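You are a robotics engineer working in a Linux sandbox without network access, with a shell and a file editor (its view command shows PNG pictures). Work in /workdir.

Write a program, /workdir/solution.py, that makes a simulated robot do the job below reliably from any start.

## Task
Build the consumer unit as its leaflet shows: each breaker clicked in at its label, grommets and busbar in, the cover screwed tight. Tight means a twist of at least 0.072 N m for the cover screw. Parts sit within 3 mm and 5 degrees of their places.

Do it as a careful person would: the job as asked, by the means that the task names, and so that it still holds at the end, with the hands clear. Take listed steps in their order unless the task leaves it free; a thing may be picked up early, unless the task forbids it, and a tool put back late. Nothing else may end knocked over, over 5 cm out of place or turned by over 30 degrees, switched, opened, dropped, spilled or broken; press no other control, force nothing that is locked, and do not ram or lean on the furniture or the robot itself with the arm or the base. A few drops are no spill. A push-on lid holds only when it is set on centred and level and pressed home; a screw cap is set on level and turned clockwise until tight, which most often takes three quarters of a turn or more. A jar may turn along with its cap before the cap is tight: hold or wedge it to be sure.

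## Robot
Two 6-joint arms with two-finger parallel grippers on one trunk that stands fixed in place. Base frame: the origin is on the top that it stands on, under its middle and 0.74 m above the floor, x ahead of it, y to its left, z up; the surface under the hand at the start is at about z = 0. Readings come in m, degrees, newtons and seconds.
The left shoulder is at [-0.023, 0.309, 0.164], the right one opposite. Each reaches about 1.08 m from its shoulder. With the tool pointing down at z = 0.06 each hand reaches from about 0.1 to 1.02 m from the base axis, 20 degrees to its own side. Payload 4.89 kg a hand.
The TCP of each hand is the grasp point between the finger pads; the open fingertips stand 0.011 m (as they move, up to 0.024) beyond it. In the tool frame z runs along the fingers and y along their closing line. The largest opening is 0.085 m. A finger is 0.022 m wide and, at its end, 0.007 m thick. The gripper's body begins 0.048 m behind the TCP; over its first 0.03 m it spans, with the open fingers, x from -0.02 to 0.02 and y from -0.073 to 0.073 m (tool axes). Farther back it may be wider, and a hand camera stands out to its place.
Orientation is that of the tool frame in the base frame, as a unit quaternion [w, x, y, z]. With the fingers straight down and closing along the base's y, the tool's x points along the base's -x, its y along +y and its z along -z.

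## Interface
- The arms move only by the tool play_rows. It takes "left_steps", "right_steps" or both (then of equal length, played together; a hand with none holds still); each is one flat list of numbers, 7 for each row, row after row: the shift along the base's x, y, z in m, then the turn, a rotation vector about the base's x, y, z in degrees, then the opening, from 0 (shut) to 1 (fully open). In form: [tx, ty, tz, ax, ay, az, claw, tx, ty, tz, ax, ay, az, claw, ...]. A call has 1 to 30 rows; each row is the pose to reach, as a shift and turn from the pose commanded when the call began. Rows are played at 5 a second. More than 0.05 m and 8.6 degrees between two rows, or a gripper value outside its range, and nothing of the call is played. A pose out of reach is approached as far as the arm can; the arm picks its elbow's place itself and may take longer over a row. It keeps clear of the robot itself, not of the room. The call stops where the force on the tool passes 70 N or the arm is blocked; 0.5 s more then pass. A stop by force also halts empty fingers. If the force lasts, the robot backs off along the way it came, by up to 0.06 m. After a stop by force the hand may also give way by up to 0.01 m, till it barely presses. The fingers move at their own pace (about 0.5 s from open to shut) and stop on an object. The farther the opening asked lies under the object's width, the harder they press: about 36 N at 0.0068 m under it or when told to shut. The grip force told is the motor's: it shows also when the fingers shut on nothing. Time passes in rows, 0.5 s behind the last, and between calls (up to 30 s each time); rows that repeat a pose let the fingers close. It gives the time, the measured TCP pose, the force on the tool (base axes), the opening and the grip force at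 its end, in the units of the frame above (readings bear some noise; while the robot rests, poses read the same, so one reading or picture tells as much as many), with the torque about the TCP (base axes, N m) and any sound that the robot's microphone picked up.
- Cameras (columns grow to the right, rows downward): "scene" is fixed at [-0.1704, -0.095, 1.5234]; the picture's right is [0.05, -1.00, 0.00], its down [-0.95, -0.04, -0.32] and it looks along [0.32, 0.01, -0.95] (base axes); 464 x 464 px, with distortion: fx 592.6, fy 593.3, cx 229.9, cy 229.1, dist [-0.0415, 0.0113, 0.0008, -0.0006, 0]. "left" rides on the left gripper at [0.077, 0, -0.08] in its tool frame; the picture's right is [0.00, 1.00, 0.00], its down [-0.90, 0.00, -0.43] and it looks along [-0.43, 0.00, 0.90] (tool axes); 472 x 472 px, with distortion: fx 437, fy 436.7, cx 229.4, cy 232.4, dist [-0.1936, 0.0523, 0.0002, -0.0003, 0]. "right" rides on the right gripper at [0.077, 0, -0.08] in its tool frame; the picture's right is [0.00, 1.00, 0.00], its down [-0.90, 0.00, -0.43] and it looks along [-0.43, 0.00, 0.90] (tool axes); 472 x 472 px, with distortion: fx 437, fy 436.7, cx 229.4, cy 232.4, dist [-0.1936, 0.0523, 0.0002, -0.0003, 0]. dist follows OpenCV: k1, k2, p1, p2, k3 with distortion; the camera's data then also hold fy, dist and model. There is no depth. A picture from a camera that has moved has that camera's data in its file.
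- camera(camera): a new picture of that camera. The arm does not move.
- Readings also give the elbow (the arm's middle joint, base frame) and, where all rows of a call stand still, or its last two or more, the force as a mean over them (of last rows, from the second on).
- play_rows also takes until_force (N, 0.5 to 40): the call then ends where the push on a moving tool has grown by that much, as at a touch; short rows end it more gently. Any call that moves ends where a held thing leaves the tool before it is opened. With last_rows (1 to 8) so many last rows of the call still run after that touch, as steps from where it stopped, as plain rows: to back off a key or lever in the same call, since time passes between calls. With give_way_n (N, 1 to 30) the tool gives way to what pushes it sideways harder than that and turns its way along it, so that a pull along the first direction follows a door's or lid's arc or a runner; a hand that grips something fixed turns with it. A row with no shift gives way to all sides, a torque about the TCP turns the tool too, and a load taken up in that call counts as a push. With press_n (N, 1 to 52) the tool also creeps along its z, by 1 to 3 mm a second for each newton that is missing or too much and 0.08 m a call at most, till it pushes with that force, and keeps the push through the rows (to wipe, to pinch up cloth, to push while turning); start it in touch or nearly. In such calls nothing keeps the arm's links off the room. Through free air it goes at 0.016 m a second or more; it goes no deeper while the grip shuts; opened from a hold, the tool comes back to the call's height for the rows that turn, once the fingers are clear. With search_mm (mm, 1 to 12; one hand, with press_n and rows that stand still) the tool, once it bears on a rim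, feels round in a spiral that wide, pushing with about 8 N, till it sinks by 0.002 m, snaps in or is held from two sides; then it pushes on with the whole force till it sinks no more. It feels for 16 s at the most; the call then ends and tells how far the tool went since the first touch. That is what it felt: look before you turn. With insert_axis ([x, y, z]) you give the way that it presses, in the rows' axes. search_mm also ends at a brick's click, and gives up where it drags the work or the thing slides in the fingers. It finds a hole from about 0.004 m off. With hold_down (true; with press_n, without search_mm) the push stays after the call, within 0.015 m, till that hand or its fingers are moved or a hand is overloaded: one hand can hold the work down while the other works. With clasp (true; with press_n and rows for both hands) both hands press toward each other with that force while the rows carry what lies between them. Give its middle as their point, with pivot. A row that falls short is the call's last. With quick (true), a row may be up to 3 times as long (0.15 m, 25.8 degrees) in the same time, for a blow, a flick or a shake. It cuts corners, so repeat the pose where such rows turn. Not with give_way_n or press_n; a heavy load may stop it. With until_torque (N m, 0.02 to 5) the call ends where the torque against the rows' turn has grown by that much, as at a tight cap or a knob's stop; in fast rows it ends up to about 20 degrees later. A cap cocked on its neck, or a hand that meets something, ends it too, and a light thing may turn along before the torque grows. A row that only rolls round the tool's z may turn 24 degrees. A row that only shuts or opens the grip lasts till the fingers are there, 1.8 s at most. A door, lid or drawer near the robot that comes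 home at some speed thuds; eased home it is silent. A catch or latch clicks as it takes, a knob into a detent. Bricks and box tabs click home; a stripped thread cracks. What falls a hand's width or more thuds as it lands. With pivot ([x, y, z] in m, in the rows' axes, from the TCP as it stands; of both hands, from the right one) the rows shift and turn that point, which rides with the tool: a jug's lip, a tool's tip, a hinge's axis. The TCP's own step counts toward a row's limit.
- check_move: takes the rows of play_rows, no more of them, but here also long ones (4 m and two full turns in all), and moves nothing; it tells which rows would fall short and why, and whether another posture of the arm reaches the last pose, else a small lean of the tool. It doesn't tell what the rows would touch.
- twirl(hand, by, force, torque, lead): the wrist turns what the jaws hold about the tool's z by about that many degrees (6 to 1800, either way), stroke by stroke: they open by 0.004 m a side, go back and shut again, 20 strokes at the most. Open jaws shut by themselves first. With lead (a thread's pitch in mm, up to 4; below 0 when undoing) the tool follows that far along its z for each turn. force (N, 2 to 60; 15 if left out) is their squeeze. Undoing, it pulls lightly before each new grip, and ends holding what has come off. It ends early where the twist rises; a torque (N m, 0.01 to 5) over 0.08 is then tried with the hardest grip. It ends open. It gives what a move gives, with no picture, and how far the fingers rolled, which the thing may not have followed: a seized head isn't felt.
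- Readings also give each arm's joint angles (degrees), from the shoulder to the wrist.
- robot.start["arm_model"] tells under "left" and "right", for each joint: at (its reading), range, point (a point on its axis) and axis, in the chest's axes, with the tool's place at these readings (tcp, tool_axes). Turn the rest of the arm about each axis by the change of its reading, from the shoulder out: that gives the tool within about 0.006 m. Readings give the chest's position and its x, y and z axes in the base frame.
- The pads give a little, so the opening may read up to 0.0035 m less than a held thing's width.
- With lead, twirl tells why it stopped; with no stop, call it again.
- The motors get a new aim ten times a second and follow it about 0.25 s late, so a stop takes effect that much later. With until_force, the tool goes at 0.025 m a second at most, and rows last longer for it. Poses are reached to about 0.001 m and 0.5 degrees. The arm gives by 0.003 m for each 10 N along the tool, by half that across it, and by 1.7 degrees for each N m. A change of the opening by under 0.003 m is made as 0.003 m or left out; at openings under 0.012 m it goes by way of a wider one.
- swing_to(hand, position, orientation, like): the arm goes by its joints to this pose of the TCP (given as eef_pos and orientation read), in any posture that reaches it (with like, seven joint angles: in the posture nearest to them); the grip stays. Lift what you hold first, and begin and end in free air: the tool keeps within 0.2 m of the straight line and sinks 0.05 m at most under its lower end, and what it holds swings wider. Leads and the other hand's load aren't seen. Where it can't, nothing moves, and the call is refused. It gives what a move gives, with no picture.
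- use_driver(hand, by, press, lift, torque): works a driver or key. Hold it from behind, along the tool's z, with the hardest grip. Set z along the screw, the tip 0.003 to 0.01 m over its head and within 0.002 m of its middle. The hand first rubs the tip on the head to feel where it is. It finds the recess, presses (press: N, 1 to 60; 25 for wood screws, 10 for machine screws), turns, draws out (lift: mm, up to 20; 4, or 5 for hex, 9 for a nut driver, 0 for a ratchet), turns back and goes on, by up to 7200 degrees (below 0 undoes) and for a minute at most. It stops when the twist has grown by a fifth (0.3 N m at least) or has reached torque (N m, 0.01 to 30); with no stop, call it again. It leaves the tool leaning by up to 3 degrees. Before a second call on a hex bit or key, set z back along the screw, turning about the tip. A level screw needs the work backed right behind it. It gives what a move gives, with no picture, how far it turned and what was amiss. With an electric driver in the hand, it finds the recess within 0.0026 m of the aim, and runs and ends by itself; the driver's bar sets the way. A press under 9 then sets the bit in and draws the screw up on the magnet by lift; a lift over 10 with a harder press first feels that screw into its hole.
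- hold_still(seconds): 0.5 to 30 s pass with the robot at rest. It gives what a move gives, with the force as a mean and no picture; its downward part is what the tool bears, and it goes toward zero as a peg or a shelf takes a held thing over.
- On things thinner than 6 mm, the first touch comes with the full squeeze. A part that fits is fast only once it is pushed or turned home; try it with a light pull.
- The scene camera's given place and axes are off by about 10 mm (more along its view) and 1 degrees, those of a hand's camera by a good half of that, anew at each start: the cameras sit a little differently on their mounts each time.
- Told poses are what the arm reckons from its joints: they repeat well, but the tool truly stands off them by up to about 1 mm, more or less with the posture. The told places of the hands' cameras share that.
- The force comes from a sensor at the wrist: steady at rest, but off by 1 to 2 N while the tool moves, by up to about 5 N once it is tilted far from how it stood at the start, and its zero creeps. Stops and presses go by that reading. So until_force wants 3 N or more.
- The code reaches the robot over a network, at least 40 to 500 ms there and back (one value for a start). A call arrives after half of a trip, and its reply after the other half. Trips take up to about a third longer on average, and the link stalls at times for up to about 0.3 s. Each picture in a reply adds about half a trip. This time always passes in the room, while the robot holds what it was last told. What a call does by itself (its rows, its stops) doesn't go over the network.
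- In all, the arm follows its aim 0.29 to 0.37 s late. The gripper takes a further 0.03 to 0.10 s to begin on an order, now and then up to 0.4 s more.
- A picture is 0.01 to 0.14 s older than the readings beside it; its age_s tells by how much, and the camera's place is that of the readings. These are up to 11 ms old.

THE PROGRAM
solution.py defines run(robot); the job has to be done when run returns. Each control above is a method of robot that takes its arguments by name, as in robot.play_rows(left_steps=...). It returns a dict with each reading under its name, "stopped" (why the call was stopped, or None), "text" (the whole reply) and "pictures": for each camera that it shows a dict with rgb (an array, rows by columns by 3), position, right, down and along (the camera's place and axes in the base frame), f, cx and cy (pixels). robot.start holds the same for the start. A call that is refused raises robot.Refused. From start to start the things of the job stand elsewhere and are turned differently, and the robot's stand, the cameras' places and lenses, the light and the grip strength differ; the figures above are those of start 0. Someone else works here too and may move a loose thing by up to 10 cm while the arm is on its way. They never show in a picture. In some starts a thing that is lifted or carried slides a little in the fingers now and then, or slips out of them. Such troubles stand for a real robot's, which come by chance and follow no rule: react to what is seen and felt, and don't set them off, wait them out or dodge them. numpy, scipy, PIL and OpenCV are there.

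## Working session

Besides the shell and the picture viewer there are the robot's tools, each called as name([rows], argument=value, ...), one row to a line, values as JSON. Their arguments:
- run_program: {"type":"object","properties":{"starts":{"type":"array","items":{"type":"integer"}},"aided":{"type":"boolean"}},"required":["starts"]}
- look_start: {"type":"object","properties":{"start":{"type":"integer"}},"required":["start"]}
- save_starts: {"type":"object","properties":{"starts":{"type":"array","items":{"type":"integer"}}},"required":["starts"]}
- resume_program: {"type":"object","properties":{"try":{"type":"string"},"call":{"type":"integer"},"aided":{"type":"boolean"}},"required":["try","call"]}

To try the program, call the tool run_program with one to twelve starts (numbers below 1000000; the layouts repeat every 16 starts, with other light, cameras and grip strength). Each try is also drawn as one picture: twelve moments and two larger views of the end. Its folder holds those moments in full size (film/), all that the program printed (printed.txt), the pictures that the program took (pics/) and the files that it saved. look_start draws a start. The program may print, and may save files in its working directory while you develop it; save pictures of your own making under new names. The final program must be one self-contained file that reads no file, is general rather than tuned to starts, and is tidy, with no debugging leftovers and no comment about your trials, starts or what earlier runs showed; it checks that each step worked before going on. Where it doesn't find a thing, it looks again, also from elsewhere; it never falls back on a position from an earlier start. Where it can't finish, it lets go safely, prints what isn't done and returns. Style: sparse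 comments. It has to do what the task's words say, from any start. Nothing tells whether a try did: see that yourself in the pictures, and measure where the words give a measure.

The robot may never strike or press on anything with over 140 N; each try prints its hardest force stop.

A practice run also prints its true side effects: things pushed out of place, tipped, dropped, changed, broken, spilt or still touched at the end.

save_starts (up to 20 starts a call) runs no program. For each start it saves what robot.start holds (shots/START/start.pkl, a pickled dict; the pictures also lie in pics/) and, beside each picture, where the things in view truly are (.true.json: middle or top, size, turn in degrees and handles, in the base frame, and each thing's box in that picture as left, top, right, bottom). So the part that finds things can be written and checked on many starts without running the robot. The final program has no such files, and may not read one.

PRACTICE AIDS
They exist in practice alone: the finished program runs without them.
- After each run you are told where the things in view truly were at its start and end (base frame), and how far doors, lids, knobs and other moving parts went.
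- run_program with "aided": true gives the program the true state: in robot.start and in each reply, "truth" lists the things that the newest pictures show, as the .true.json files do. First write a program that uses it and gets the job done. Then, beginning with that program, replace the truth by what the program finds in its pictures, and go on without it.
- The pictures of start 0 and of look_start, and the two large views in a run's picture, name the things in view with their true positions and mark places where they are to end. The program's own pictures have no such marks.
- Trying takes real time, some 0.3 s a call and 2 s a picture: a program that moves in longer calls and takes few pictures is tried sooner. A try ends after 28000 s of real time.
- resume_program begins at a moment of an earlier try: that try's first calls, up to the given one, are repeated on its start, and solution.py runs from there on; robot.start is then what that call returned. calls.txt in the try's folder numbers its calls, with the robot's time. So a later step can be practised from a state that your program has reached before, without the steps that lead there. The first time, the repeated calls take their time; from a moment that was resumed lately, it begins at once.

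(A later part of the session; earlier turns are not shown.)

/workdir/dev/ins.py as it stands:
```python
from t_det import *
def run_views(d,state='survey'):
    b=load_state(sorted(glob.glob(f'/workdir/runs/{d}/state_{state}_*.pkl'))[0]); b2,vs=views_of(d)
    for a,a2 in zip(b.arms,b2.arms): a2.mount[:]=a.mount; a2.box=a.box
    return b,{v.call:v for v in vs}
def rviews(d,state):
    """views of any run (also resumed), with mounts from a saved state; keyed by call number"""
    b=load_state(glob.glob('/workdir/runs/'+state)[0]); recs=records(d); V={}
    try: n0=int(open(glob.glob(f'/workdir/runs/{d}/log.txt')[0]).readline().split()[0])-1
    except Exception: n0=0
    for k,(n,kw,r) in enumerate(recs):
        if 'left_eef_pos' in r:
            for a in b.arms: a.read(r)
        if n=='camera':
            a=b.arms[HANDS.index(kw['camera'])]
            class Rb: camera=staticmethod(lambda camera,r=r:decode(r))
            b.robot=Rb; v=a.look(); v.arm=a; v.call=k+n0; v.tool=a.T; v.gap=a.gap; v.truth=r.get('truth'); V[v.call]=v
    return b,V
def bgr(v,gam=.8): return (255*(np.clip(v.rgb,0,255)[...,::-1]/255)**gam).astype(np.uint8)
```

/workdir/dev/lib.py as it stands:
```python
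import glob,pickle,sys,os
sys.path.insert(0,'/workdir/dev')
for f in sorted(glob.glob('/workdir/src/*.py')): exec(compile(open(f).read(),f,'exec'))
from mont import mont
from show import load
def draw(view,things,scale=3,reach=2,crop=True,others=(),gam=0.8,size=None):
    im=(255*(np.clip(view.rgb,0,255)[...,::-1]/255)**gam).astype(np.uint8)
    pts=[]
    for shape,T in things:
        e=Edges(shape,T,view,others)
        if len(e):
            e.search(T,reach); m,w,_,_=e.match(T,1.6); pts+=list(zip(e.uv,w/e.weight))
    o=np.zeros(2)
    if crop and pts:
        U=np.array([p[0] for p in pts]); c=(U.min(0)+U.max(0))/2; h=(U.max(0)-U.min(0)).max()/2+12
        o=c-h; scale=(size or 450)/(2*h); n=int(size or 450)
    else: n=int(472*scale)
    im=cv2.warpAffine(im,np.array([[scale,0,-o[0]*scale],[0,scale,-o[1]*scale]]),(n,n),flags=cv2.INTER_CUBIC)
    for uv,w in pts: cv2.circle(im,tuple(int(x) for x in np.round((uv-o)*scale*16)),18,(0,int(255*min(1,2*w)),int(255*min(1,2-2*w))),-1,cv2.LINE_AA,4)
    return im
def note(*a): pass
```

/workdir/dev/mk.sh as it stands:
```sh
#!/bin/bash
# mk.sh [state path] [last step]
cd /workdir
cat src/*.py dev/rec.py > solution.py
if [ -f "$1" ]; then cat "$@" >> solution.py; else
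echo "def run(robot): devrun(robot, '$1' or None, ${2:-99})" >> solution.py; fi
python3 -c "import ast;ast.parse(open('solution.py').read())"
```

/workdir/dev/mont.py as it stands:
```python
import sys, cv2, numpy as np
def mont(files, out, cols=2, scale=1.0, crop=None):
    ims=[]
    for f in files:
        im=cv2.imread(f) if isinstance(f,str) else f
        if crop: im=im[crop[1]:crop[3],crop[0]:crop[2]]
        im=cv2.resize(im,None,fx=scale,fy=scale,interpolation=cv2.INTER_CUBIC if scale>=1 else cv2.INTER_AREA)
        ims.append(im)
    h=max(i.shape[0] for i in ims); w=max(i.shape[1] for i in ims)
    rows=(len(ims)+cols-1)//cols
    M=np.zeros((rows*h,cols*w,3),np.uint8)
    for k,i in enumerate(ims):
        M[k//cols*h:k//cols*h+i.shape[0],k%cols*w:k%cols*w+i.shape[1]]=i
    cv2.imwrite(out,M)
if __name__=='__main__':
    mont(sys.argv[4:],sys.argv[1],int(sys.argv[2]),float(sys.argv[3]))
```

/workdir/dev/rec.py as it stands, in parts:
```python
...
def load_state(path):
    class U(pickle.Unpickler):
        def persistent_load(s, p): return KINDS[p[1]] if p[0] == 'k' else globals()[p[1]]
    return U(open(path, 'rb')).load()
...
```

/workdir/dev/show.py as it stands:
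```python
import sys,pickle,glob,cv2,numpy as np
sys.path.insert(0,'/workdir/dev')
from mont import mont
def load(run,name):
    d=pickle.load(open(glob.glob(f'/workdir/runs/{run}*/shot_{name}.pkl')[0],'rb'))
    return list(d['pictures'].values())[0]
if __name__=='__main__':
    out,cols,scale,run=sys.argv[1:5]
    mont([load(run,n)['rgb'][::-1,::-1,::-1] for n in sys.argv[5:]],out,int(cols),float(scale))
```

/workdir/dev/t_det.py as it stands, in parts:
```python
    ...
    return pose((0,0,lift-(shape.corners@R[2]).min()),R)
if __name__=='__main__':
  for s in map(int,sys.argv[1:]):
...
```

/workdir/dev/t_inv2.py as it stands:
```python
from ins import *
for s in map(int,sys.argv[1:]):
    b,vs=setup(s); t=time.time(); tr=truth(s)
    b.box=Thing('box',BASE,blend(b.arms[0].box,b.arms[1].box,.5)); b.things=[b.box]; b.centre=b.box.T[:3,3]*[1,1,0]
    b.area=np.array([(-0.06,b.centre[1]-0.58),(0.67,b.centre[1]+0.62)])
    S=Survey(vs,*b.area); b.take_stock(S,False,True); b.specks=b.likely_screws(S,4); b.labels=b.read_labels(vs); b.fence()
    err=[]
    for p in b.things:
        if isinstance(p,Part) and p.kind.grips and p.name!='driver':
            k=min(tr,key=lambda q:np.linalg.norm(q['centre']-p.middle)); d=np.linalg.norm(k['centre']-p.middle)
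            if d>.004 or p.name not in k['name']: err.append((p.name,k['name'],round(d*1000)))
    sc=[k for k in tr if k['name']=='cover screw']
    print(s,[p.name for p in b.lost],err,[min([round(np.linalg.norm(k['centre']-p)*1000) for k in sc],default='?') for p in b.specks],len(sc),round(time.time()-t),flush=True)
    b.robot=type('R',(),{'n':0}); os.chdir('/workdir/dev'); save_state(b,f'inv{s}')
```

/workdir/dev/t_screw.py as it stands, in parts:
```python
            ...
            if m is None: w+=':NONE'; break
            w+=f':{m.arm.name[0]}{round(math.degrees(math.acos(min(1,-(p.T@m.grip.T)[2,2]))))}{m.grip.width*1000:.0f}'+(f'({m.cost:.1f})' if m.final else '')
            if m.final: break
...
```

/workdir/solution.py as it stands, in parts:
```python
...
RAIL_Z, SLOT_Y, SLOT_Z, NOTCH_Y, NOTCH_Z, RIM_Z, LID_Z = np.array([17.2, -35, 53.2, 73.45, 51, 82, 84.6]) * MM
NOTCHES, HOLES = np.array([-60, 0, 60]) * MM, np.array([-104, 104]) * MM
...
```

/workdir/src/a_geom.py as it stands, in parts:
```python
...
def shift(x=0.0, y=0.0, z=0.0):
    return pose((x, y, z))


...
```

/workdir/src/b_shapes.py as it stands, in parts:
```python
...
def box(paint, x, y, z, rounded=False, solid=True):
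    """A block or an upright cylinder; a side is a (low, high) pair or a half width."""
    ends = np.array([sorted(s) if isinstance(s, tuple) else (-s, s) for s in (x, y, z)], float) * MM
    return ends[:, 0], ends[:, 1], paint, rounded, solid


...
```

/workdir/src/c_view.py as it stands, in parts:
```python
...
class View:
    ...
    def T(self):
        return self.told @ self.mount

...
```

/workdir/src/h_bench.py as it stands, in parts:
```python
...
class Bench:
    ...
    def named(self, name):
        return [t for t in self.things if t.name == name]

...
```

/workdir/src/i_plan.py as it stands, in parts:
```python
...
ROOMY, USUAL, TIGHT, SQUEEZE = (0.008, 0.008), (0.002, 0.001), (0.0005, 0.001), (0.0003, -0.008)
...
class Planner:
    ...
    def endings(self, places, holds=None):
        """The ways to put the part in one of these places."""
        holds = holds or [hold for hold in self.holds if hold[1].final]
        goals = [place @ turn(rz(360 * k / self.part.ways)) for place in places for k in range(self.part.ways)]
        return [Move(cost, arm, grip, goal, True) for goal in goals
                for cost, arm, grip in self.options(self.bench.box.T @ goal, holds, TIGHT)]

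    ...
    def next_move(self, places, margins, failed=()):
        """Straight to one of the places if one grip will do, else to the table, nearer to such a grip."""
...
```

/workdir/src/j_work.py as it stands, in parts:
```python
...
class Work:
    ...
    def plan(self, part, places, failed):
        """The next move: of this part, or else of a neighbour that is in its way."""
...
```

```bash
cd /workdir; echo 'def note(*a): pass' >> dev/lib.py; export OMP_NUM_THREADS=1 OPENBLAS_NUM_THREADS=1; cd dev; (python3 t_inv2.py 0 1 2 3 4 5 6 7 > o1 2>&1 &) ; python3 t_inv2.py 8 9 10 11 12 13 14 15 > o2 2>&1; sleep 20; cat o1 o2
```

```text
0 [] [] ['?', '?', '?', '?'] 0 38
1 [] [] [2, 141, 648, 464] 1 36
2 [] [] ['?', '?', '?', '?'] 0 41
3 [] [] ['?', '?', '?', '?'] 0 42
4 [] [('oven breaker', 'fan breaker', 100), ('grommet', 'cable grommet', 100)] ['?', '?', '?', '?'] 0 40
5 [] [] ['?', '?', '?', '?'] 0 43
6 [] [('grommet', 'cable grommet', 170)] [2, 147, 580, 225] 1 40
7 [] [] [174, 5, 982, 190] 1 39
8 [] [('grommet', 'cable grommet', 85)] [2, 4, 281, 159] 2 39
9 [] [('grommet', 'cable grommet', 82), ('grommet', 'cover screw', 110)] [3, 708, 2, 188] 2 40
10 [] [('oven breaker', 'lighting breaker', 99)] ['?', '?', '?', '?'] 0 41
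11 [] [('grommet', 'comb busbar', 129), ('grommet', 'cable grommet', 71)] [3, 120, 146, 42] 1 39
12 [] [] [2, 195, 207, 598] 1 40
13 [] [('grommet', 'cable grommet', 167)] [1, 258, 843, 125] 1 44
14 [] [('fan breaker', 'oven breaker', 61)] ['?', '?', '?', '?'] 0 38
15 [] [] ['?', '?', '?', '?'] 0 38
```

```bash
cd /workdir/dev; cat > t_plan.py <<'EOF'
from t_det import *
def fresh(s):
    return load_state(glob.glob(f'/workdir/dev/state_inv{s}_0.pkl')[0])
def lean(g):
    a=round(math.degrees(math.acos(np.clip(-g.T[2,2],-1,1)))); return 'xyz'[np.abs(g.T[:3,1]).argmax()].replace('y','')+str(a or '')
def todo(b):
    L=b.labels; out=[]
    for g,x in zip(b.named('grommet'),NOTCHES): out.append((g,[shift(x,NOTCH_Y,NOTCH_Z)]))
    for n,x in L.items(): out.append((b.named(n)[0],[shift(x,0,RAIL_Z)]))
    out.append((b.named('busbar')[0],[shift(.018,SLOT_Y,SLOT_Z)]))
    out.append((b.named('cover')[0],[shift(z=RIM_Z)]))
    return out
if __name__=='__main__':
  for s in map(int,sys.argv[1:]):
    b=fresh(s); t=time.time(); o=[]; W=Work(b)
    for p,places in todo(b):
        w=p.name[:4]
        for k in range(5):
            try: th,m=W.plan(p,places,[])
            except Trouble: w+=':NONE'; break
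            w+=':'+('' if th is p else '['+th.name[:4]+']')+f'{m.arm.name[0]}{lean(m.grip)}'+(f'({m.cost:.1f})' if m.final and m.cost>2.5 else '')
            if m.final: break
            th.T=m.target
        p.T=b.box.T@places[0]; p.done=True; o.append(w)
    d=b.named('driver')[0]; m=Planner(b,d).next_move([shift(z=LID_Z+.015)],USUAL)
    w='driver:'+(m.arm.name[0] if m else 'NONE')
    if m:
        for x in HOLES: w+=f' {len(Planner(b,d).endings([shift(x,0,LID_Z+.015)],[(m.arm,m.grip)]))}'
    print(s,' '.join(o),w,'%.0f s'%(time.time()-t),flush=True)
EOF
export OMP_NUM_THREADS=1 OPENBLAS_NUM_THREADS=1; (python3 t_plan.py 0 1 2 3 4 5 6 7 > o1 2>&1 &) ; python3 t_plan.py 8 9 10 11 12 13 14 15 > o2 2>&1; sleep 20; cat o1 o2
```

```text
0 grom:l grom:l grom:l main:r90:r45:r eart:r45:r oven:l hob :r sock:r fan :r ligh:r blan:l busb:lx20(2.6) cove:l driver:r 12 11 8 s
1 grom:l(2.7) grom:l grom:r main:rz90:l45:r eart:l90:r45:l oven:r hob :r sock:r fan :r ligh:r blan:r busb:rx cove:l driver:r 12 11 9 s
2 grom:r grom:l grom:l main:r60:r eart:r45:r oven:l hob :r sock:r fan :r ligh:r blan:l busb:lx cove:l driver:r 12 11 8 s
3 grom:l grom:l grom:l main:rz90:r60:l eart:lz90:l45:l oven:r hob :r sock:r fan :r ligh:r blan:r busb:lx20(2.6) cove:l driver:r 12 11 9 s
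4 grom:l grom:l25:l grom:r main:r45:r eart:r45:l oven:r hob :r sock:r fan :l ligh:r blan:l busb:rx cove:l driver:r 12 11 8 s
5 grom:l25:r grom:l grom:l main:r90:r60:r eart:l90:r45:r oven:r hob :r sock:r fan :r ligh:r blan:l busb:rx cove:l driver:r 12 11 10 s
6 grom:r grom:l grom:r45:l main:rz90:r60:r eart:r90:r25:r oven:r hob :r sock:r fan :l ligh:r blan:r busb:rx20(2.6) cove:l driver:r 12 11 11 s
7 grom:r grom:l grom:l main:r90:l45:r eart:l60:r oven:r hob :r sock:r fan :l ligh:r blan:r busb:lx cove:l driver:r 12 11 8 s
8 grom:r grom:l grom:l main:l60:l eart:r60:r oven:r hob :r sock:r fan :r ligh:r blan:l busb:rx90:rx35(4.0) cove:l driver:r 12 11 8 s
9 grom:l grom:r grom:l main:r60:r eart:l60:r oven:r hob :r sock:r fan :r ligh:r blan:l busb:rx90:rx35(4.0) cove:l driver:r 12 11 7 s
10 grom:l grom:r grom:l25:l main:r90:r60:r eart:r oven:l hob :r sock:r fan :r ligh:r blan:r busb:rx cove:l driver:r 12 11 9 s
11 grom:l grom:r grom:r main:r90:r60:r eart:r45:r oven:r hob :r sock:r fan :l ligh:r blan:l busb:rx20(3.1) cove:l driver:r 12 11 7 s
12 grom:l grom:l25:l grom:l main:r eart:l45:r oven:l hob :r sock:r fan :r ligh:r blan:r busb:rx20(2.6) cove:l driver:r 12 11 8 s
13 grom:l grom:l grom:l main:lz90:r45:r eart:l60:r oven:l hob :r sock:l fan :r ligh:r blan:l busb:rx cove:l driver:r 12 11 9 s
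14 grom:r grom:r grom:r main:r eart:lz90:r45:r oven:r45:l hob :r sock:r fan :l25:l ligh:r blan:r busb:lx cove:r driver:r 11 11 8 s
15 grom:l grom:l grom:l main:l eart:l45:r oven:l hob :r sock:l fan :r ligh:r blan:l busb:rx cove:l driver:r 12 11 7 s
```

```bash
cd /workdir; dev/mk.sh; df -h . | tail -1; du -sh runs
```

```text
/dev/vda        252G  3.3G   78G   5% /
1.9G	runs
```

run_program(starts=[12,1,8,0], aided=true)

```text
start 12: the program ran to its end; ended at 1036 s after 461 calls; force stops 0; side effects: none; picture: runs/022_start12/film.png
truly, at the start (base frame, m): comb busbar middle [0.129, -0.042, 0.014], turned -33.0 degrees; cable grommet middle [0.097, 0.177, 0.015], turned -2.0 degrees; cable grommet middle [0.175, 0.155, 0.015], turned -164.0 degrees; cable grommet middle [0.101, 0.025, 0.015], turned -148.0 degrees; consumer unit cover middle [0.373, 0.295, 0.013], turned -108.0 degrees; main switch middle [0.359, -0.318, 0.041], turned -87.0 degrees; earth leakage breaker middle [0.15, -0.212, 0.018], turned 172.0 degrees; oven breaker middle [0.183, -0.326, 0.041], turned -97.0 degrees; hob breaker middle [0.369, -0.203, 0.041], turned -87.0 degrees; socket breaker middle [0.355, -0.419, 0.041], turned -91.0 degrees; fan breaker middle [0.253, -0.274, 0.041], turned -96.0 degrees; lighting breaker middle [0.422, -0.264, 0.041], turned -89.0 degrees; blanking piece middle [0.336, -0.382, 0.036], turned -89.0 degrees; cover screw middle [0.182, 0.401, 0.003], turned 50.0 degrees; electric cross screwdriver middle [0.523, -0.306, 0.159], turned -94.0 degrees; way bar (green end pushed in: it drives in; red: o middle [0.519, -0.305, 0.108], slid to 0.005 (shut -0.005, open 0.005)
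truly, at the end (base frame, m): cable grommet middle [0.428, 0.045, 0.067], turned 90.0 degrees; cable grommet middle [0.429, -0.075, 0.067], turned -90.0 degrees; cable grommet middle [0.429, -0.015, 0.067], turned -90.0 degrees; consumer unit cover middle [0.355, -0.015, 0.09], turned -90.0 degrees; main switch middle [0.355, 0.057, 0.058], turned -90.0 degrees; earth leakage breaker middle [0.355, 0.021, 0.058], turned -90.0 degrees; oven breaker middle [0.355, -0.006, 0.058], turned -90.0 degrees; hob breaker middle [0.355, -0.024, 0.058], turned -90.0 degrees; socket breaker middle [0.355, -0.042, 0.058], turned -90.0 degrees; fan breaker middle [0.355, -0.06, 0.058], turned -90.0 degrees; lighting breaker middle [0.355, -0.078, 0.058], turned -90.0 degrees; blanking piece middle [0.355, -0.096, 0.053], turned -90.0 degrees; cover screw middle [0.355, -0.119, 0.081], turned -178.0 degrees; cover screw middle [0.355, 0.089, 0.081], turned -1.0 degrees
truly, parts that move: way bar (green end pushed in: it drives in; red: o slides from -5 (shut) to 5 (open) mm: 5 at the start, 5 to 5 on the way, 5 at the end; electric cross screwdriver shaft turns from 0 (shut) to 360 (open) degrees: 0 at the start, 0 to 0 on the way, 0 at the end

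start 1: the program ran to its end; ended at 1083 s after 519 calls; force stops 0; side effects: none; picture: runs/022_start1/film.png
truly, at the start (base frame, m): comb busbar middle [0.121, -0.15, 0.014], turned -179.0 degrees; cable grommet middle [0.179, 0.254, 0.015], turned 123.0 degrees; cable grommet middle [0.244, 0.178, 0.015], turned -133.0 degrees; cable grommet middle [0.115, 0.008, 0.015], turned -24.0 degrees; consumer unit cover middle [0.375, 0.305, 0.013], turned -81.0 degrees; main switch middle [0.234, -0.488, 0.018], turned -167.0 degrees; earth leakage breaker middle [0.133, -0.244, 0.018], turned -26.0 degrees; oven breaker middle [0.25, -0.308, 0.041], turned -95.0 degrees; hob breaker middle [0.348, -0.188, 0.041], turned -95.0 degrees; socket breaker middle [0.386, -0.424, 0.041], turned -72.0 degrees; fan breaker middle [0.251, -0.236, 0.041], turned -92.0 degrees; lighting breaker middle [0.38, -0.294, 0.041], turned -63.0 degrees; blanking piece middle [0.26, -0.388, 0.036], turned -67.0 degrees; cover screw middle [0.254, 0.265, 0.003], turned 82.0 degrees; electric cross screwdriver middle [0.482, -0.302, 0.159], turned -85.0 degrees; way bar (green end pushed in: it drives in; red: o middle [0.478, -0.302, 0.108], slid to 0.005 (shut -0.005, open 0.005)
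truly, at the end (base frame, m): cable grommet middle [0.429, -0.015, 0.067], turned -91.0 degrees; cable grommet middle [0.429, 0.045, 0.067], turned -90.0 degrees; cable grommet middle [0.429, -0.074, 0.067], turned -90.0 degrees; consumer unit cover middle [0.355, -0.015, 0.09], turned -90.0 degrees; main switch middle [0.355, 0.057, 0.058], turned -90.0 degrees; earth leakage breaker middle [0.355, 0.021, 0.058], turned -90.0 degrees; oven breaker middle [0.355, -0.006, 0.058], turned -90.0 degrees; hob breaker middle [0.355, -0.024, 0.058], turned -90.0 degrees; socket breaker middle [0.355, -0.042, 0.058], turned -90.0 degrees; fan breaker middle [0.355, -0.06, 0.058], turned -90.0 degrees; lighting breaker middle [0.355, -0.078, 0.058], turned -90.0 degrees; blanking piece middle [0.355, -0.096, 0.053], turned 90.0 degrees; cover screw middle [0.351, 0.084, 0.089], turned -24.0 degrees
truly, parts that move: way bar (green end pushed in: it drives in; red: o slides from -5 (shut) to 5 (open) mm: 5 at the start, 5 to 5 on the way, 5 at the end; electric cross screwdriver shaft turns from 0 (shut) to 360 (open) degrees: 0 at the start, 0 to 0 on the way, 0 at the end
FAILED screw 1 row 1 steps farther than a row can; nothing moved

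start 8: the program ran to its end; ended at 830 s after 356 calls; force stops 0; side effects: none; picture: runs/022_start8/film.png
truly, at the start (base frame, m): comb busbar middle [0.142, 0.056, 0.005], turned -109.0 degrees; cable grommet middle [0.067, 0.109, 0.015], turned 120.0 degrees; cable grommet middle [0.139, 0.123, 0.015], turned -154.0 degrees; consumer unit cover middle [0.376, 0.305, 0.013], turned -92.0 degrees; main switch middle [0.214, -0.086, 0.018], turned -108.0 degrees; earth leakage breaker middle [0.208, -0.171, 0.018], turned 128.0 degrees; oven breaker middle [0.203, -0.263, 0.041], turned -91.0 degrees; hob breaker middle [0.411, -0.154, 0.041], turned -85.0 degrees; socket breaker middle [0.294, -0.364, 0.041], turned -66.0 degrees; fan breaker middle [0.233, -0.223, 0.041], turned -98.0 degrees; lighting breaker middle [0.389, -0.23, 0.041], turned -78.0 degrees; blanking piece middle [0.18, -0.316, 0.036], turned -85.0 degrees; cover screw middle [0.132, 0.289, 0.004], turned 148.0 degrees; cover screw middle [0.175, 0.241, 0.004], turned 69.0 degrees; electric cross screwdriver middle [0.515, -0.219, 0.159], turned -91.0 degrees; way bar (green end pushed in: it drives in; red: o middle [0.51, -0.219, 0.108], slid to 0.005 (shut -0.005, open 0.005)
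truly, at the end (base frame, m): consumer unit cover middle [0.355, 0.035, 0.09], turned -90.0 degrees; main switch middle [0.355, 0.107, 0.058], turned -90.0 degrees; earth leakage breaker middle [0.355, 0.071, 0.058], turned -90.0 degrees; oven breaker middle [0.355, 0.044, 0.058], turned -90.0 degrees; hob breaker middle [0.355, 0.026, 0.058], turned -90.0 degrees; socket breaker middle [0.355, 0.008, 0.058], turned -90.0 degrees; fan breaker middle [0.355, -0.01, 0.058], turned -90.0 degrees; lighting breaker middle [0.355, -0.028, 0.058], turned -90.0 degrees; blanking piece middle [0.355, -0.046, 0.053], turned 90.0 degrees; cover screw middle [0.349, -0.067, 0.089], turned -103.0 degrees; cover screw middle [0.175, 0.241, 0.004], turned 69.0 degrees
truly, parts that move: way bar (green end pushed in: it drives in; red: o slides from -5 (shut) to 5 (open) mm: 5 at the start, 5 to 5 on the way, 5 at the end
FAILED screw 1 row 1 steps farther than a row can; nothing moved

start 0: the program ran to its end; ended at 1419 s after 580 calls; force stops 0; side effects: none; picture: runs/022_start0/film.png
truly, at the start (base frame, m): comb busbar middle [0.121, 0.03, 0.014], turned 97.0 degrees; cable grommet middle [0.248, 0.208, 0.015], turned -46.0 degrees; cable grommet middle [0.084, 0.134, 0.015], turned -62.0 degrees; cable grommet middle [0.175, 0.102, 0.015], turned 36.0 degrees; consumer unit cover middle [0.376, 0.268, 0.013], turned -92.0 degrees; main switch middle [0.485, -0.407, 0.018], turned 166.0 degrees; earth leakage breaker middle [0.183, -0.152, 0.018], turned 86.0 degrees; oven breaker middle [0.184, -0.325, 0.041], turned -94.0 degrees; hob breaker middle [0.436, -0.18, 0.041], turned -83.0 degrees; socket breaker middle [0.371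, -0.32, 0.041], turned -82.0 degrees; fan breaker middle [0.188, -0.236, 0.041], turned -96.0 degrees; lighting breaker middle [0.303, -0.24, 0.041], turned -104.0 degrees; blanking piece middle [0.235, -0.376, 0.036], turned -106.0 degrees; electric cross screwdriver middle [0.492, -0.271, 0.159], turned -72.0 degrees; consumer unit leaflet middle [0.6, 0.086, 0.133], turned -86.0 degrees; way bar (green end pushed in: it drives in; red: o middle [0.488, -0.273, 0.108], slid to 0.005 (shut -0.005, open 0.005)
truly, at the end (base frame, m): consumer unit cover middle [0.355, -0.014, 0.09], turned -90.0 degrees; main switch middle [0.355, 0.057, 0.058], turned -90.0 degrees; earth leakage breaker middle [0.355, 0.021, 0.058], turned -90.0 degrees; oven breaker middle [0.355, -0.006, 0.058], turned -90.0 degrees; hob breaker middle [0.355, -0.024, 0.058], turned -90.0 degrees; socket breaker middle [0.355, -0.042, 0.058], turned -90.0 degrees; fan breaker middle [0.355, -0.06, 0.058], turned -90.0 degrees; lighting breaker middle [0.355, -0.078, 0.058], turned -90.0 degrees; blanking piece middle [0.355, -0.096, 0.053], turned 90.0 degrees; cover screw middle [0.322, 0.22, 0.003], turned 27.0 degrees
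truly, parts that move: way bar (green end pushed in: it drives in; red: o slides from -5 (shut) to 5 (open) mm: 5 at the start, 5 to 5 on the way, 5 at the end; electric cross screwdriver shaft turns from 0 (shut) to 360 (open) degrees: 0 at the start, 0 to 0 on the way, 0 at the end
FAILED screw 2 the screw has slid in the fingers
```

```bash
cd /workdir/runs; cat 022_start12/notes.txt | cut -c1-150
```

```text
0 == 0 finding the parts 0 0
53 driver 0.66
53 == 1 grommet 1 90 142
53 plan grommet left True 0.31 1.0
56 locate grommet 0.81 [-0.31, 0.15, 0.03] 0.13
59 locate grommet 0.81 [-0.55, -0.26, 0.14] 0.11
59 down [0.5, 0.05, -1.11] 0.52
60 gap 0.0087 0.009
63    firm 0.67 slid 0.71 83.4 [1.74, -0.45, -1.42]
63 in hand 0.67 [1.4, -0.4, 0.04] [-0.05, 1.25, 0.21]
63 box 0.74 273.2 [0.11, -0.53, -0.5]
65 touch [-0.0, -0.37, 0.49] [0.4, -0.6, 0.9]
67 press [-0.4, -0.67, 0.29] [1.5, -0.8, 2.8] 
70 box 0.76 347.2 [0.17, -0.42, -0.38]
70 seated 0.72 100.8 [0.76, -0.0, -0.61] 1.07
70 == 2 grommet 2 153 172
70 plan grommet left False -0.68 0.91
72 locate grommet 0.75 [0.37, 0.5, -0.03] 0.61
75 locate grommet 0.75 [-0.37, -0.14, 0.29] 0.28
75 down [1.24, 0.15, 0.12] 0.28
76 gap 0.0087 0.009
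79    firm 0.74 slid 0.75 74.0 [0.33, -0.03, -0.4]
79 in hand 0.74 [0.1, -0.02, -0.08] [-0.02, 0.13, -0.08]
81 set [-0.35, -0.14, 0.43]
83 plan grommet left True 0.55 1.0
85 locate grommet 0.81 [0.59, 0.27, -0.04] 0.22
88 locate grommet 0.74 [-0.04, -0.31, 0.19] 0.14
88 down [0.38, 0.32, -0.02] 0.45
89 gap 0.0092 0.009
92    firm 0.75 slid 0.74 72.0 [-0.22, 0.35, -0.01]
92 in hand 0.75 [-0.2, 0.33, 0.0] [-0.16, -0.39, -0.26]
92 box 0.72 238.6 [0.08, -0.37, -0.32]
94 touch [0.06, -0.22, -0.0] [0.4, -0.5, 0.9]
96 press [0.36, -0.32, -0.2] [0.0, -1.9, 5.4] 
99 box 0.73 265.0 [0.04, -0.38, -0.51]
99 seated 0.79 131.2 [0.3, 0.37, -0.26] 0.77
99 == 3 grommet 3 210 204
99 plan grommet left True 0.98 1.0
101 locate grommet 0.8 [-0.18, 0.51, -0.03] 0.11
104 locate grommet 0.82 [-0.11, -0.01, -0.08] 0.17
104 down [-0.16, -0.97, 0.3] 0.38
105 gap 0.0087 0.009
108    firm 0.64 slid 0.66 74.0 [0.78, 0.83, -1.65]
108 in hand 0.64 [0.18, 0.87, 0.11] [-0.09, -0.6, 0.27]
108 box 0.73 199.4 [0.18, -0.49, -0.28]
110 touch [-0.25, -0.04, 0.29] [-0.2, -0.5, 1.5]
112 press [0.45, -0.14, 0.19] [0.0, -1.8, 5.3] 
115 box 0.76 246.6 [0.24, -0.33, -0.1]
115 seated 0.8 114.0 [0.56, 0.18, -0.18] 0.82
115 == 4 main switch 240 221
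115 plan main switch right True 0.27 1.0
119 locate main switch 0.63 [-0.28, -0.16, -0.28] 0.0571
122 locate main switch 0.6 [-0.29, -0.16, 0.13] 0.19
122 down [0.54, -0.06, -0.05] 0.39
123 gap 0.0449 0.0442
126    firm 0.63 slid 0.63 220.2 [-0.03, 0.93, 0.19]
126 in hand 0.63 [-0.02, 0.93, 0.1] [0.03, -0.17, -0.21]
126 box 0.77 354.4 [-0.02, 0.29, -0.02]
129 touch [0.23, -0.16, 1.27] [0.5, -0.2, 0.8]
131 press [0.63, -0.16, 0.17] [3.0, -2.6, 5.3] snap
134 box 0.73 423.6 [0.03, 0.16, -0.07]
134 seated 0.58 270.2 [0.07, 0.04, -0.38] 0.35
134 == 5 earth leakage breaker 280 242
134 plan earth leakage breaker left False -0.34 0.71
138 locate earth leakage breaker 0.7 [0.12, 0.86, 1.16] 0.58
141 locate earth leakage breaker 0.58 [-0.39, -0.24, 0.27] 0.21
141 down [0.24, -0.52, -0.12] 0.54
142 gap 0.0449 0.0442
145    firm 0.74 slid 0.74 108.2 [-1.1, -0.84, 0.17]
145 in hand 0.74 [-0.95, -0.75, -0.01] [0.25, 0.03, -0.05]
147 set [0.63, -0.22, 1.06]
149 plan earth leakage breaker right True 0.24 1.0
153 locate earth leakage breaker 0.69 [0.32, -1.7, -0.02] 0.23
156 locate earth leakage breaker 0.63 [0.09, 0.37, 0.18] 0.25
156 down [0.24, -0.45, 0.04] 0.34
157 gap 0.0449 0.0442
161    firm 0.64 slid 0.65 211.4 [0.55, -0.18, -0.24]
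161 in hand 0.64 [0.54, -0.18, -0.16] [-0.01, 0.44, -0.1]
161 box 0.77 237.6 [0.13, 0.41, 0.22]
164 touch [0.37, -0.09, 1.44] [0.3, 0.3, -1.9]
166 press [-0.13, -0.29, 0.14] [-3.2, -1.3, 0.4] snap
169 box 0.74 386.2 [0.11, 0.26, 0.15]
169 seated 0.57 209.6 [0.13, -0.12, -0.6] 0.38
169 == 6 oven breaker 365 282
169 plan oven breaker left True 0.61 1.0
173 locate oven breaker 0.74 [0.45, 0.58, 0.4] 0.19
176 locate oven breaker 0.66 [-0.26, -0.05, 0.84] 0.0815
176 down [0.12, 0.24, -1.19] 0.28
177 gap 0.0449 0.0442
180    firm 0.69 slid 0.69 171.4 [0.69, 0.19, 0.14]
180 in hand 0.69 [0.7, 0.19, 0.14] [-0.06, -0.11, -0.05]
180 box 0.83 183.8 [0.12, -0.28, -0.52]
183 touch [0.34, -0.19, 1.82] [0.4, -0.4, 0.4]
185 press [0.14, 0.21, 0.52] [-1.1, 1.6, 5.2] snap
188 box 0.8 264.4 [0.59, -0.12, -0.31]
188 seated 0.63 139.8 [-0.27, -0.04, -0.55] 0.28
188 == 7 hob breaker 406 301
188 plan hob breaker right True 0.49 1.0
192 locate hob breaker 0.71 [-0.4, -0.37, -0.12] 0.12
195 locate hob breaker 0.58 [-0.16, -0.36, -0.2] 0.24
195 down [-0.49, 0.1, -0.25] 0.31
196 gap 0.0449 0.0442
199    firm 0.67 slid 0.67 166.8 [-0.19, -0.67, -0.38]
199 in hand 0.67 [-0.23, -0.64, -0.22] [0.23, 0.18, 0.02]
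199 box 0.67 125.0 [0.31, -0.01, 0.23]
202 touch [0.45, 0.06, 1.41] [0.1, 0.4, 0.7]
204 press [0.15, -0.14, 0.21] [-0.6, 0.1, 3.1] snap
207 box 0.71 246.8 [0.14, 0.09, 0.21]
207 seated 0.61 142.8 [-0.48, 0.06, -0.29] 0.71
207 == 8 socket breaker 444 318
207 plan socket breaker right True 0.46 1.0
209 locate socket breaker 0.72 [-0.3, -0.04, -0.2] 0.17
212 locate socket breaker 0.61 [-0.22, -0.49, -0.07] 0.18
212 down [0.07, 0.94, 0.27] 0.19
213 gap 0.0449 0.0442
216    firm 0.66 slid 0.66 170.8 [0.42, -0.23, 0.08]
216 in hand 0.66 [0.42, -0.22, 0.07] [0.02, -0.1, 0.05]
216 box 0.7 128.0 [0.28, -0.1, 0.02]
219 touch [0.18, 0.2, 1.54] [0.5, 0.1, 0.5]
221 press [-0.22, 0.2, 0.24] [-0.4, -0.4, 3.3] snap
224 box 0.71 232.0 [-0.02, -0.03, 0.06]
224 seated 0.62 142.8 [-0.13, 0.1, -0.34] 0.45
224 == 9 fan breaker 474 333
224 plan fan breaker right True 0.44 1.0
226 locate fan breaker 0.72 [-0.12, 0.14, 0.06] 0.17
229 locate fan breaker 0.61 [-0.24, 0.01, 0.38] 0.11
229 down [0.17, -0.02, -0.36] 0.43
230 gap 0.0449 0.0442
233    firm 0.67 slid 0.67 166.8 [-0.13, 0.49, -0.29]
233 in hand 0.67 [-0.15, 0.48, -0.17] [-0.32, 0.01, -0.01]
233 box 0.69 124.0 [0.03, -0.07, 0.15]
236 touch [0.39, -0.01, 1.51] [0.0, 0.4, 0.5]
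238 press [-0.01, -0.21, 0.51] [-1.1, -0.3, 2.9] snap
241 box 0.68 211.0 [-0.17, 0.07, 0.08]
241 seated 0.62 141.8 [-0.08, -0.09, -0.33] 0.4
241 == 10 lighting breaker 502 347
241 plan lighting breaker right True 0.48 1.0
243 locate lighting breaker 0.73 [-0.56, -0.43, -0.22] 0.12
246 locate lighting breaker 0.61 [0.18, -0.03, 0.34] 0.19
246 down [0.7, 0.21, -0.71] 0.38
247 gap 0.0449 0.0442
250    firm 0.7 slid 0.7 166.8 [-0.24, 0.47, 0.43]
250 in hand 0.7 [-0.19, 0.48, 0.22] [0.15, -0.14, -0.02]
250 box 0.69 140.0 [0.07, -0.08, 0.16]
253 touch [0.28, -0.2, 1.7] [0.8, 0.3, 1.0]
255 press [0.28, -0.3, 0.4] [-0.5, 0.1, 3.3] snap
258 box 0.7 191.2 [0.02, 0.0, 0.02]
258 seated 0.64 141.8 [0.25, 0.01, -0.23] 0.33
258 == 11 blanking piece 530 362
258 plan blanking piece right True 0.44 1.0
260 locate blanking piece 0.79 [-0.04, 0.05, -0.08] 0.13
263 locate blanking piece 0.69 [0.05, -0.37, -0.24] 0.14
263 down [0.36, 0.58, 0.57] 0.21
264 gap 0.0449 0.0442
267    firm 0.72 slid 0.72 125.0 [0.06, 1.03, -0.09]
267 in hand 0.72 [0.06, 1.02, -0.08] [-0.34, 0.21, 0.19]
267 box 0.72 141.8 [0.15, 0.03, -0.03]
271 touch [0.23, -0.07, 1.15] [0.1, 0.2, 1.1]
273 press [0.23, -0.37, -0.15] [0.9, -3.5, 4.0] snap
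276 box 0.72 180.0 [0.26, 0.05, 0.0]
276 seated 0.69 73.6 [-0.69, 0.09, 0.39] 0.66
276 == 12 busbar 564 378
276 plan busbar right True 2.65 0.94
278 locate busbar 0.6 [-0.55, -0.08, -0.07] 0.53
281 locate busbar 0.59 [0.65, -0.21, 0.2] 0.37
281 down [-0.33, -0.16, -0.22] 0.62
282 gap 0.0221 0.0214
285    firm 0.54 slid 0.7 107.4 [-0.7, 0.08, 0.28]
285 in hand 0.7 [-0.7, 0.08, 0.28] [-0.0, -9.3, -0.1]
285 box 0.67 137.0 [0.37, 0.19, -0.05]
287 touch [0.5, 0.1, 7.9] [-0.2, 0.6, -2.0]
289 search [-0.29, -0.0, -0.56] [0.5, 0.0, -1.7]
291 press [1.71, 0.2, -2.46] [6.2, 2.7, 2.0] 
294 box 0.62 184.2 [1.3, -0.1, -3.2]
294 seated 0.77 64.6 [1.26, 0.5, 2.64] 0.34
294 == 13 cover 600 395
294 plan cover left True 1.08 1.0
297 locate cover 0.8 [0.09, 0.56, -0.23] 0.26
300 locate cover 0.72 [-0.4, -0.11, 0.3] 0.35
300 down [0.32, 0.5, 0.19] 0.1
301 gap 0.012 0.011
304    firm 0.69 slid 0.69 93.6 [0.05, 0.45, -0.05]
304 in hand 0.69 [0.05, 0.45, -0.04] [0.0, 0.21, -0.1]
304 box 0.9 2.4 [0.27, 0.12, -0.01]
306 touch [0.05, 0.34, -0.57] [0.9, 0.5, -0.3]
308 press [0.15, 0.04, -0.57] [1.1, -0.1, -0.2] 
311 box 0.0 0 [0.0, 0.0, -0.0]
311 seated 0.78 239.6 [-0.32, 0.46, -0.24] 0.39
311 == 14 screw 1 634 409
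316 speck [0.18, 0.4, 0.0] 0.76
316 plan screw left False -0.13 0.87
320 locate screw 0.83 [-0.43, 1.7, 0.0] 3.5
323 locate screw 0.91 [0.01, -0.27, 0.0] 1.5
327 down [0.29, -0.31, -1.06] 0.2
328 gap 0.0087 0.0089
333 set [0.28, 0.24, -0.96]
335 plan screw left True 0.99 1.0
338 locate screw 0.85 [2.12, 1.75, 0.0] 2.0
341 locate screw 0.82 [-0.6, 0.2, 0.0] 0.0
347 down [0.29, 0.27, -1.16] 0.26
348 gap 0.0087 0.0089
351 in hand 0.74 [-2.02, -1.04, -0.42] [-0.0, -12.0, -6.0]
351 TROUBLE the screw has slid in the fingers
355 set [-0.21, 0.2, 1.31]
357 plan screw right True 1.09 1.0
360 locate screw 0.81 [-0.2, 5.1, 0.0] 12.5
363 locate screw 0.8 [0.68, -0.52, 0.0] 4.5
366 down [0.08, 0.04, -0.76] 0.26
367 gap 0.0092 0.0089
370 in hand 0.78 [-1.52, -0.11, -0.14] [0.0, -4.0, -4.0]
370 box 0.83 1.0 [0.01, -0.0, -0.0]
374 probe [0.0, 0.0] [0.1, 0.7, -10.1]
377 box 0.76 70.0 [-0.44, 0.28, 0.45]
377 seated 0.55 50 [0.0, 0.4, -1.17] 0.0
377 == 15 screw 2 804 491
381 speck [0.12, 0.21, 0.0] 0.74
381 plan screw right False -0.61 1.0
383 locate screw 0.81 [0.71, -0.7, 0.0] 1.5
386 locate screw 0.79 [-0.83, -0.63, 0.0] 0.5
391 down [-0.04, -0.58, -0.76] 0.41
392 gap 0.0087 0.0089
396 set [0.08, 0.43, -0.66]
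398 plan screw left True 0.99 1.0
401 locate screw 0.88 [-0.49, 1.94, 0.0] 1.5
404 locate screw 0.93 [0.0, 0.6, 0.0] 0.0
410 down [-0.09, 0.1, -0.96] 0.42
411 gap 0.0087 0.0089
414 in hand 0.77 [-1.5, 0.25, -0.0] [-0.0, -0.0, -0.0]
414 box 0.89 1.0 [0.8, -0.0, 0.1]
419 probe [0.0, 0.0] [0.6, -0.0, -4.7]
425 probe [-0.2, 0.0] [0.5, 0.2, -4.8]
429 probe [-0.4, 0.0] [-0.5, -1.0, -8.0]
432 box 0.73 73.0 [0.42, -0.62, 1.0]
432 seated 0.66 50 [0.02, 2.0, -1.19] 0.0
432 == 16 tightening 926 554
432 plan driver right True 0.33 1.0
437 locate driver 0.52 [0.34, -2.4, -0.38] 0.94
440 locate driver 0.58 [-0.21, 1.4, -1.07] 0.66
440 down [-0.38, 1.28, 1.05] 0.68
441 gap 0.0421 0.042
444    firm 0.56 slid 0.57 212.0 [-0.18, -0.13, 0.99]
444 in hand 0.56 [-0.32, -0.13, 0.65] [-0.16, 0.04, -0.27]
444 box 0.0 0 [0.0, 0.0, -0.0]
446 drive the twist has grown click [-1.0, -1.5, -16.0]
450    firm 0.59 slid 0.59 203.0 [0.04, 0.12, 0.39]
450 in hand 0.59 [0.04, 0.12, 0.31] [0.07, 0.02, -0.28]
450 box 0.8 51.0 [-0.12, 0.27, -0.14]
452 drive the twist has grown click [-1.4, -1.9, -16.8]
456    firm 0.61 slid 0.61 202.0 [0.03, -0.75, 0.17]
456 in hand 0.61 [0.03, -0.73, 0.13] [0.15, 0.01, -0.21]
457 home [0.47, -1.57, -0.79]
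459 == DONE 1029 608 98
```

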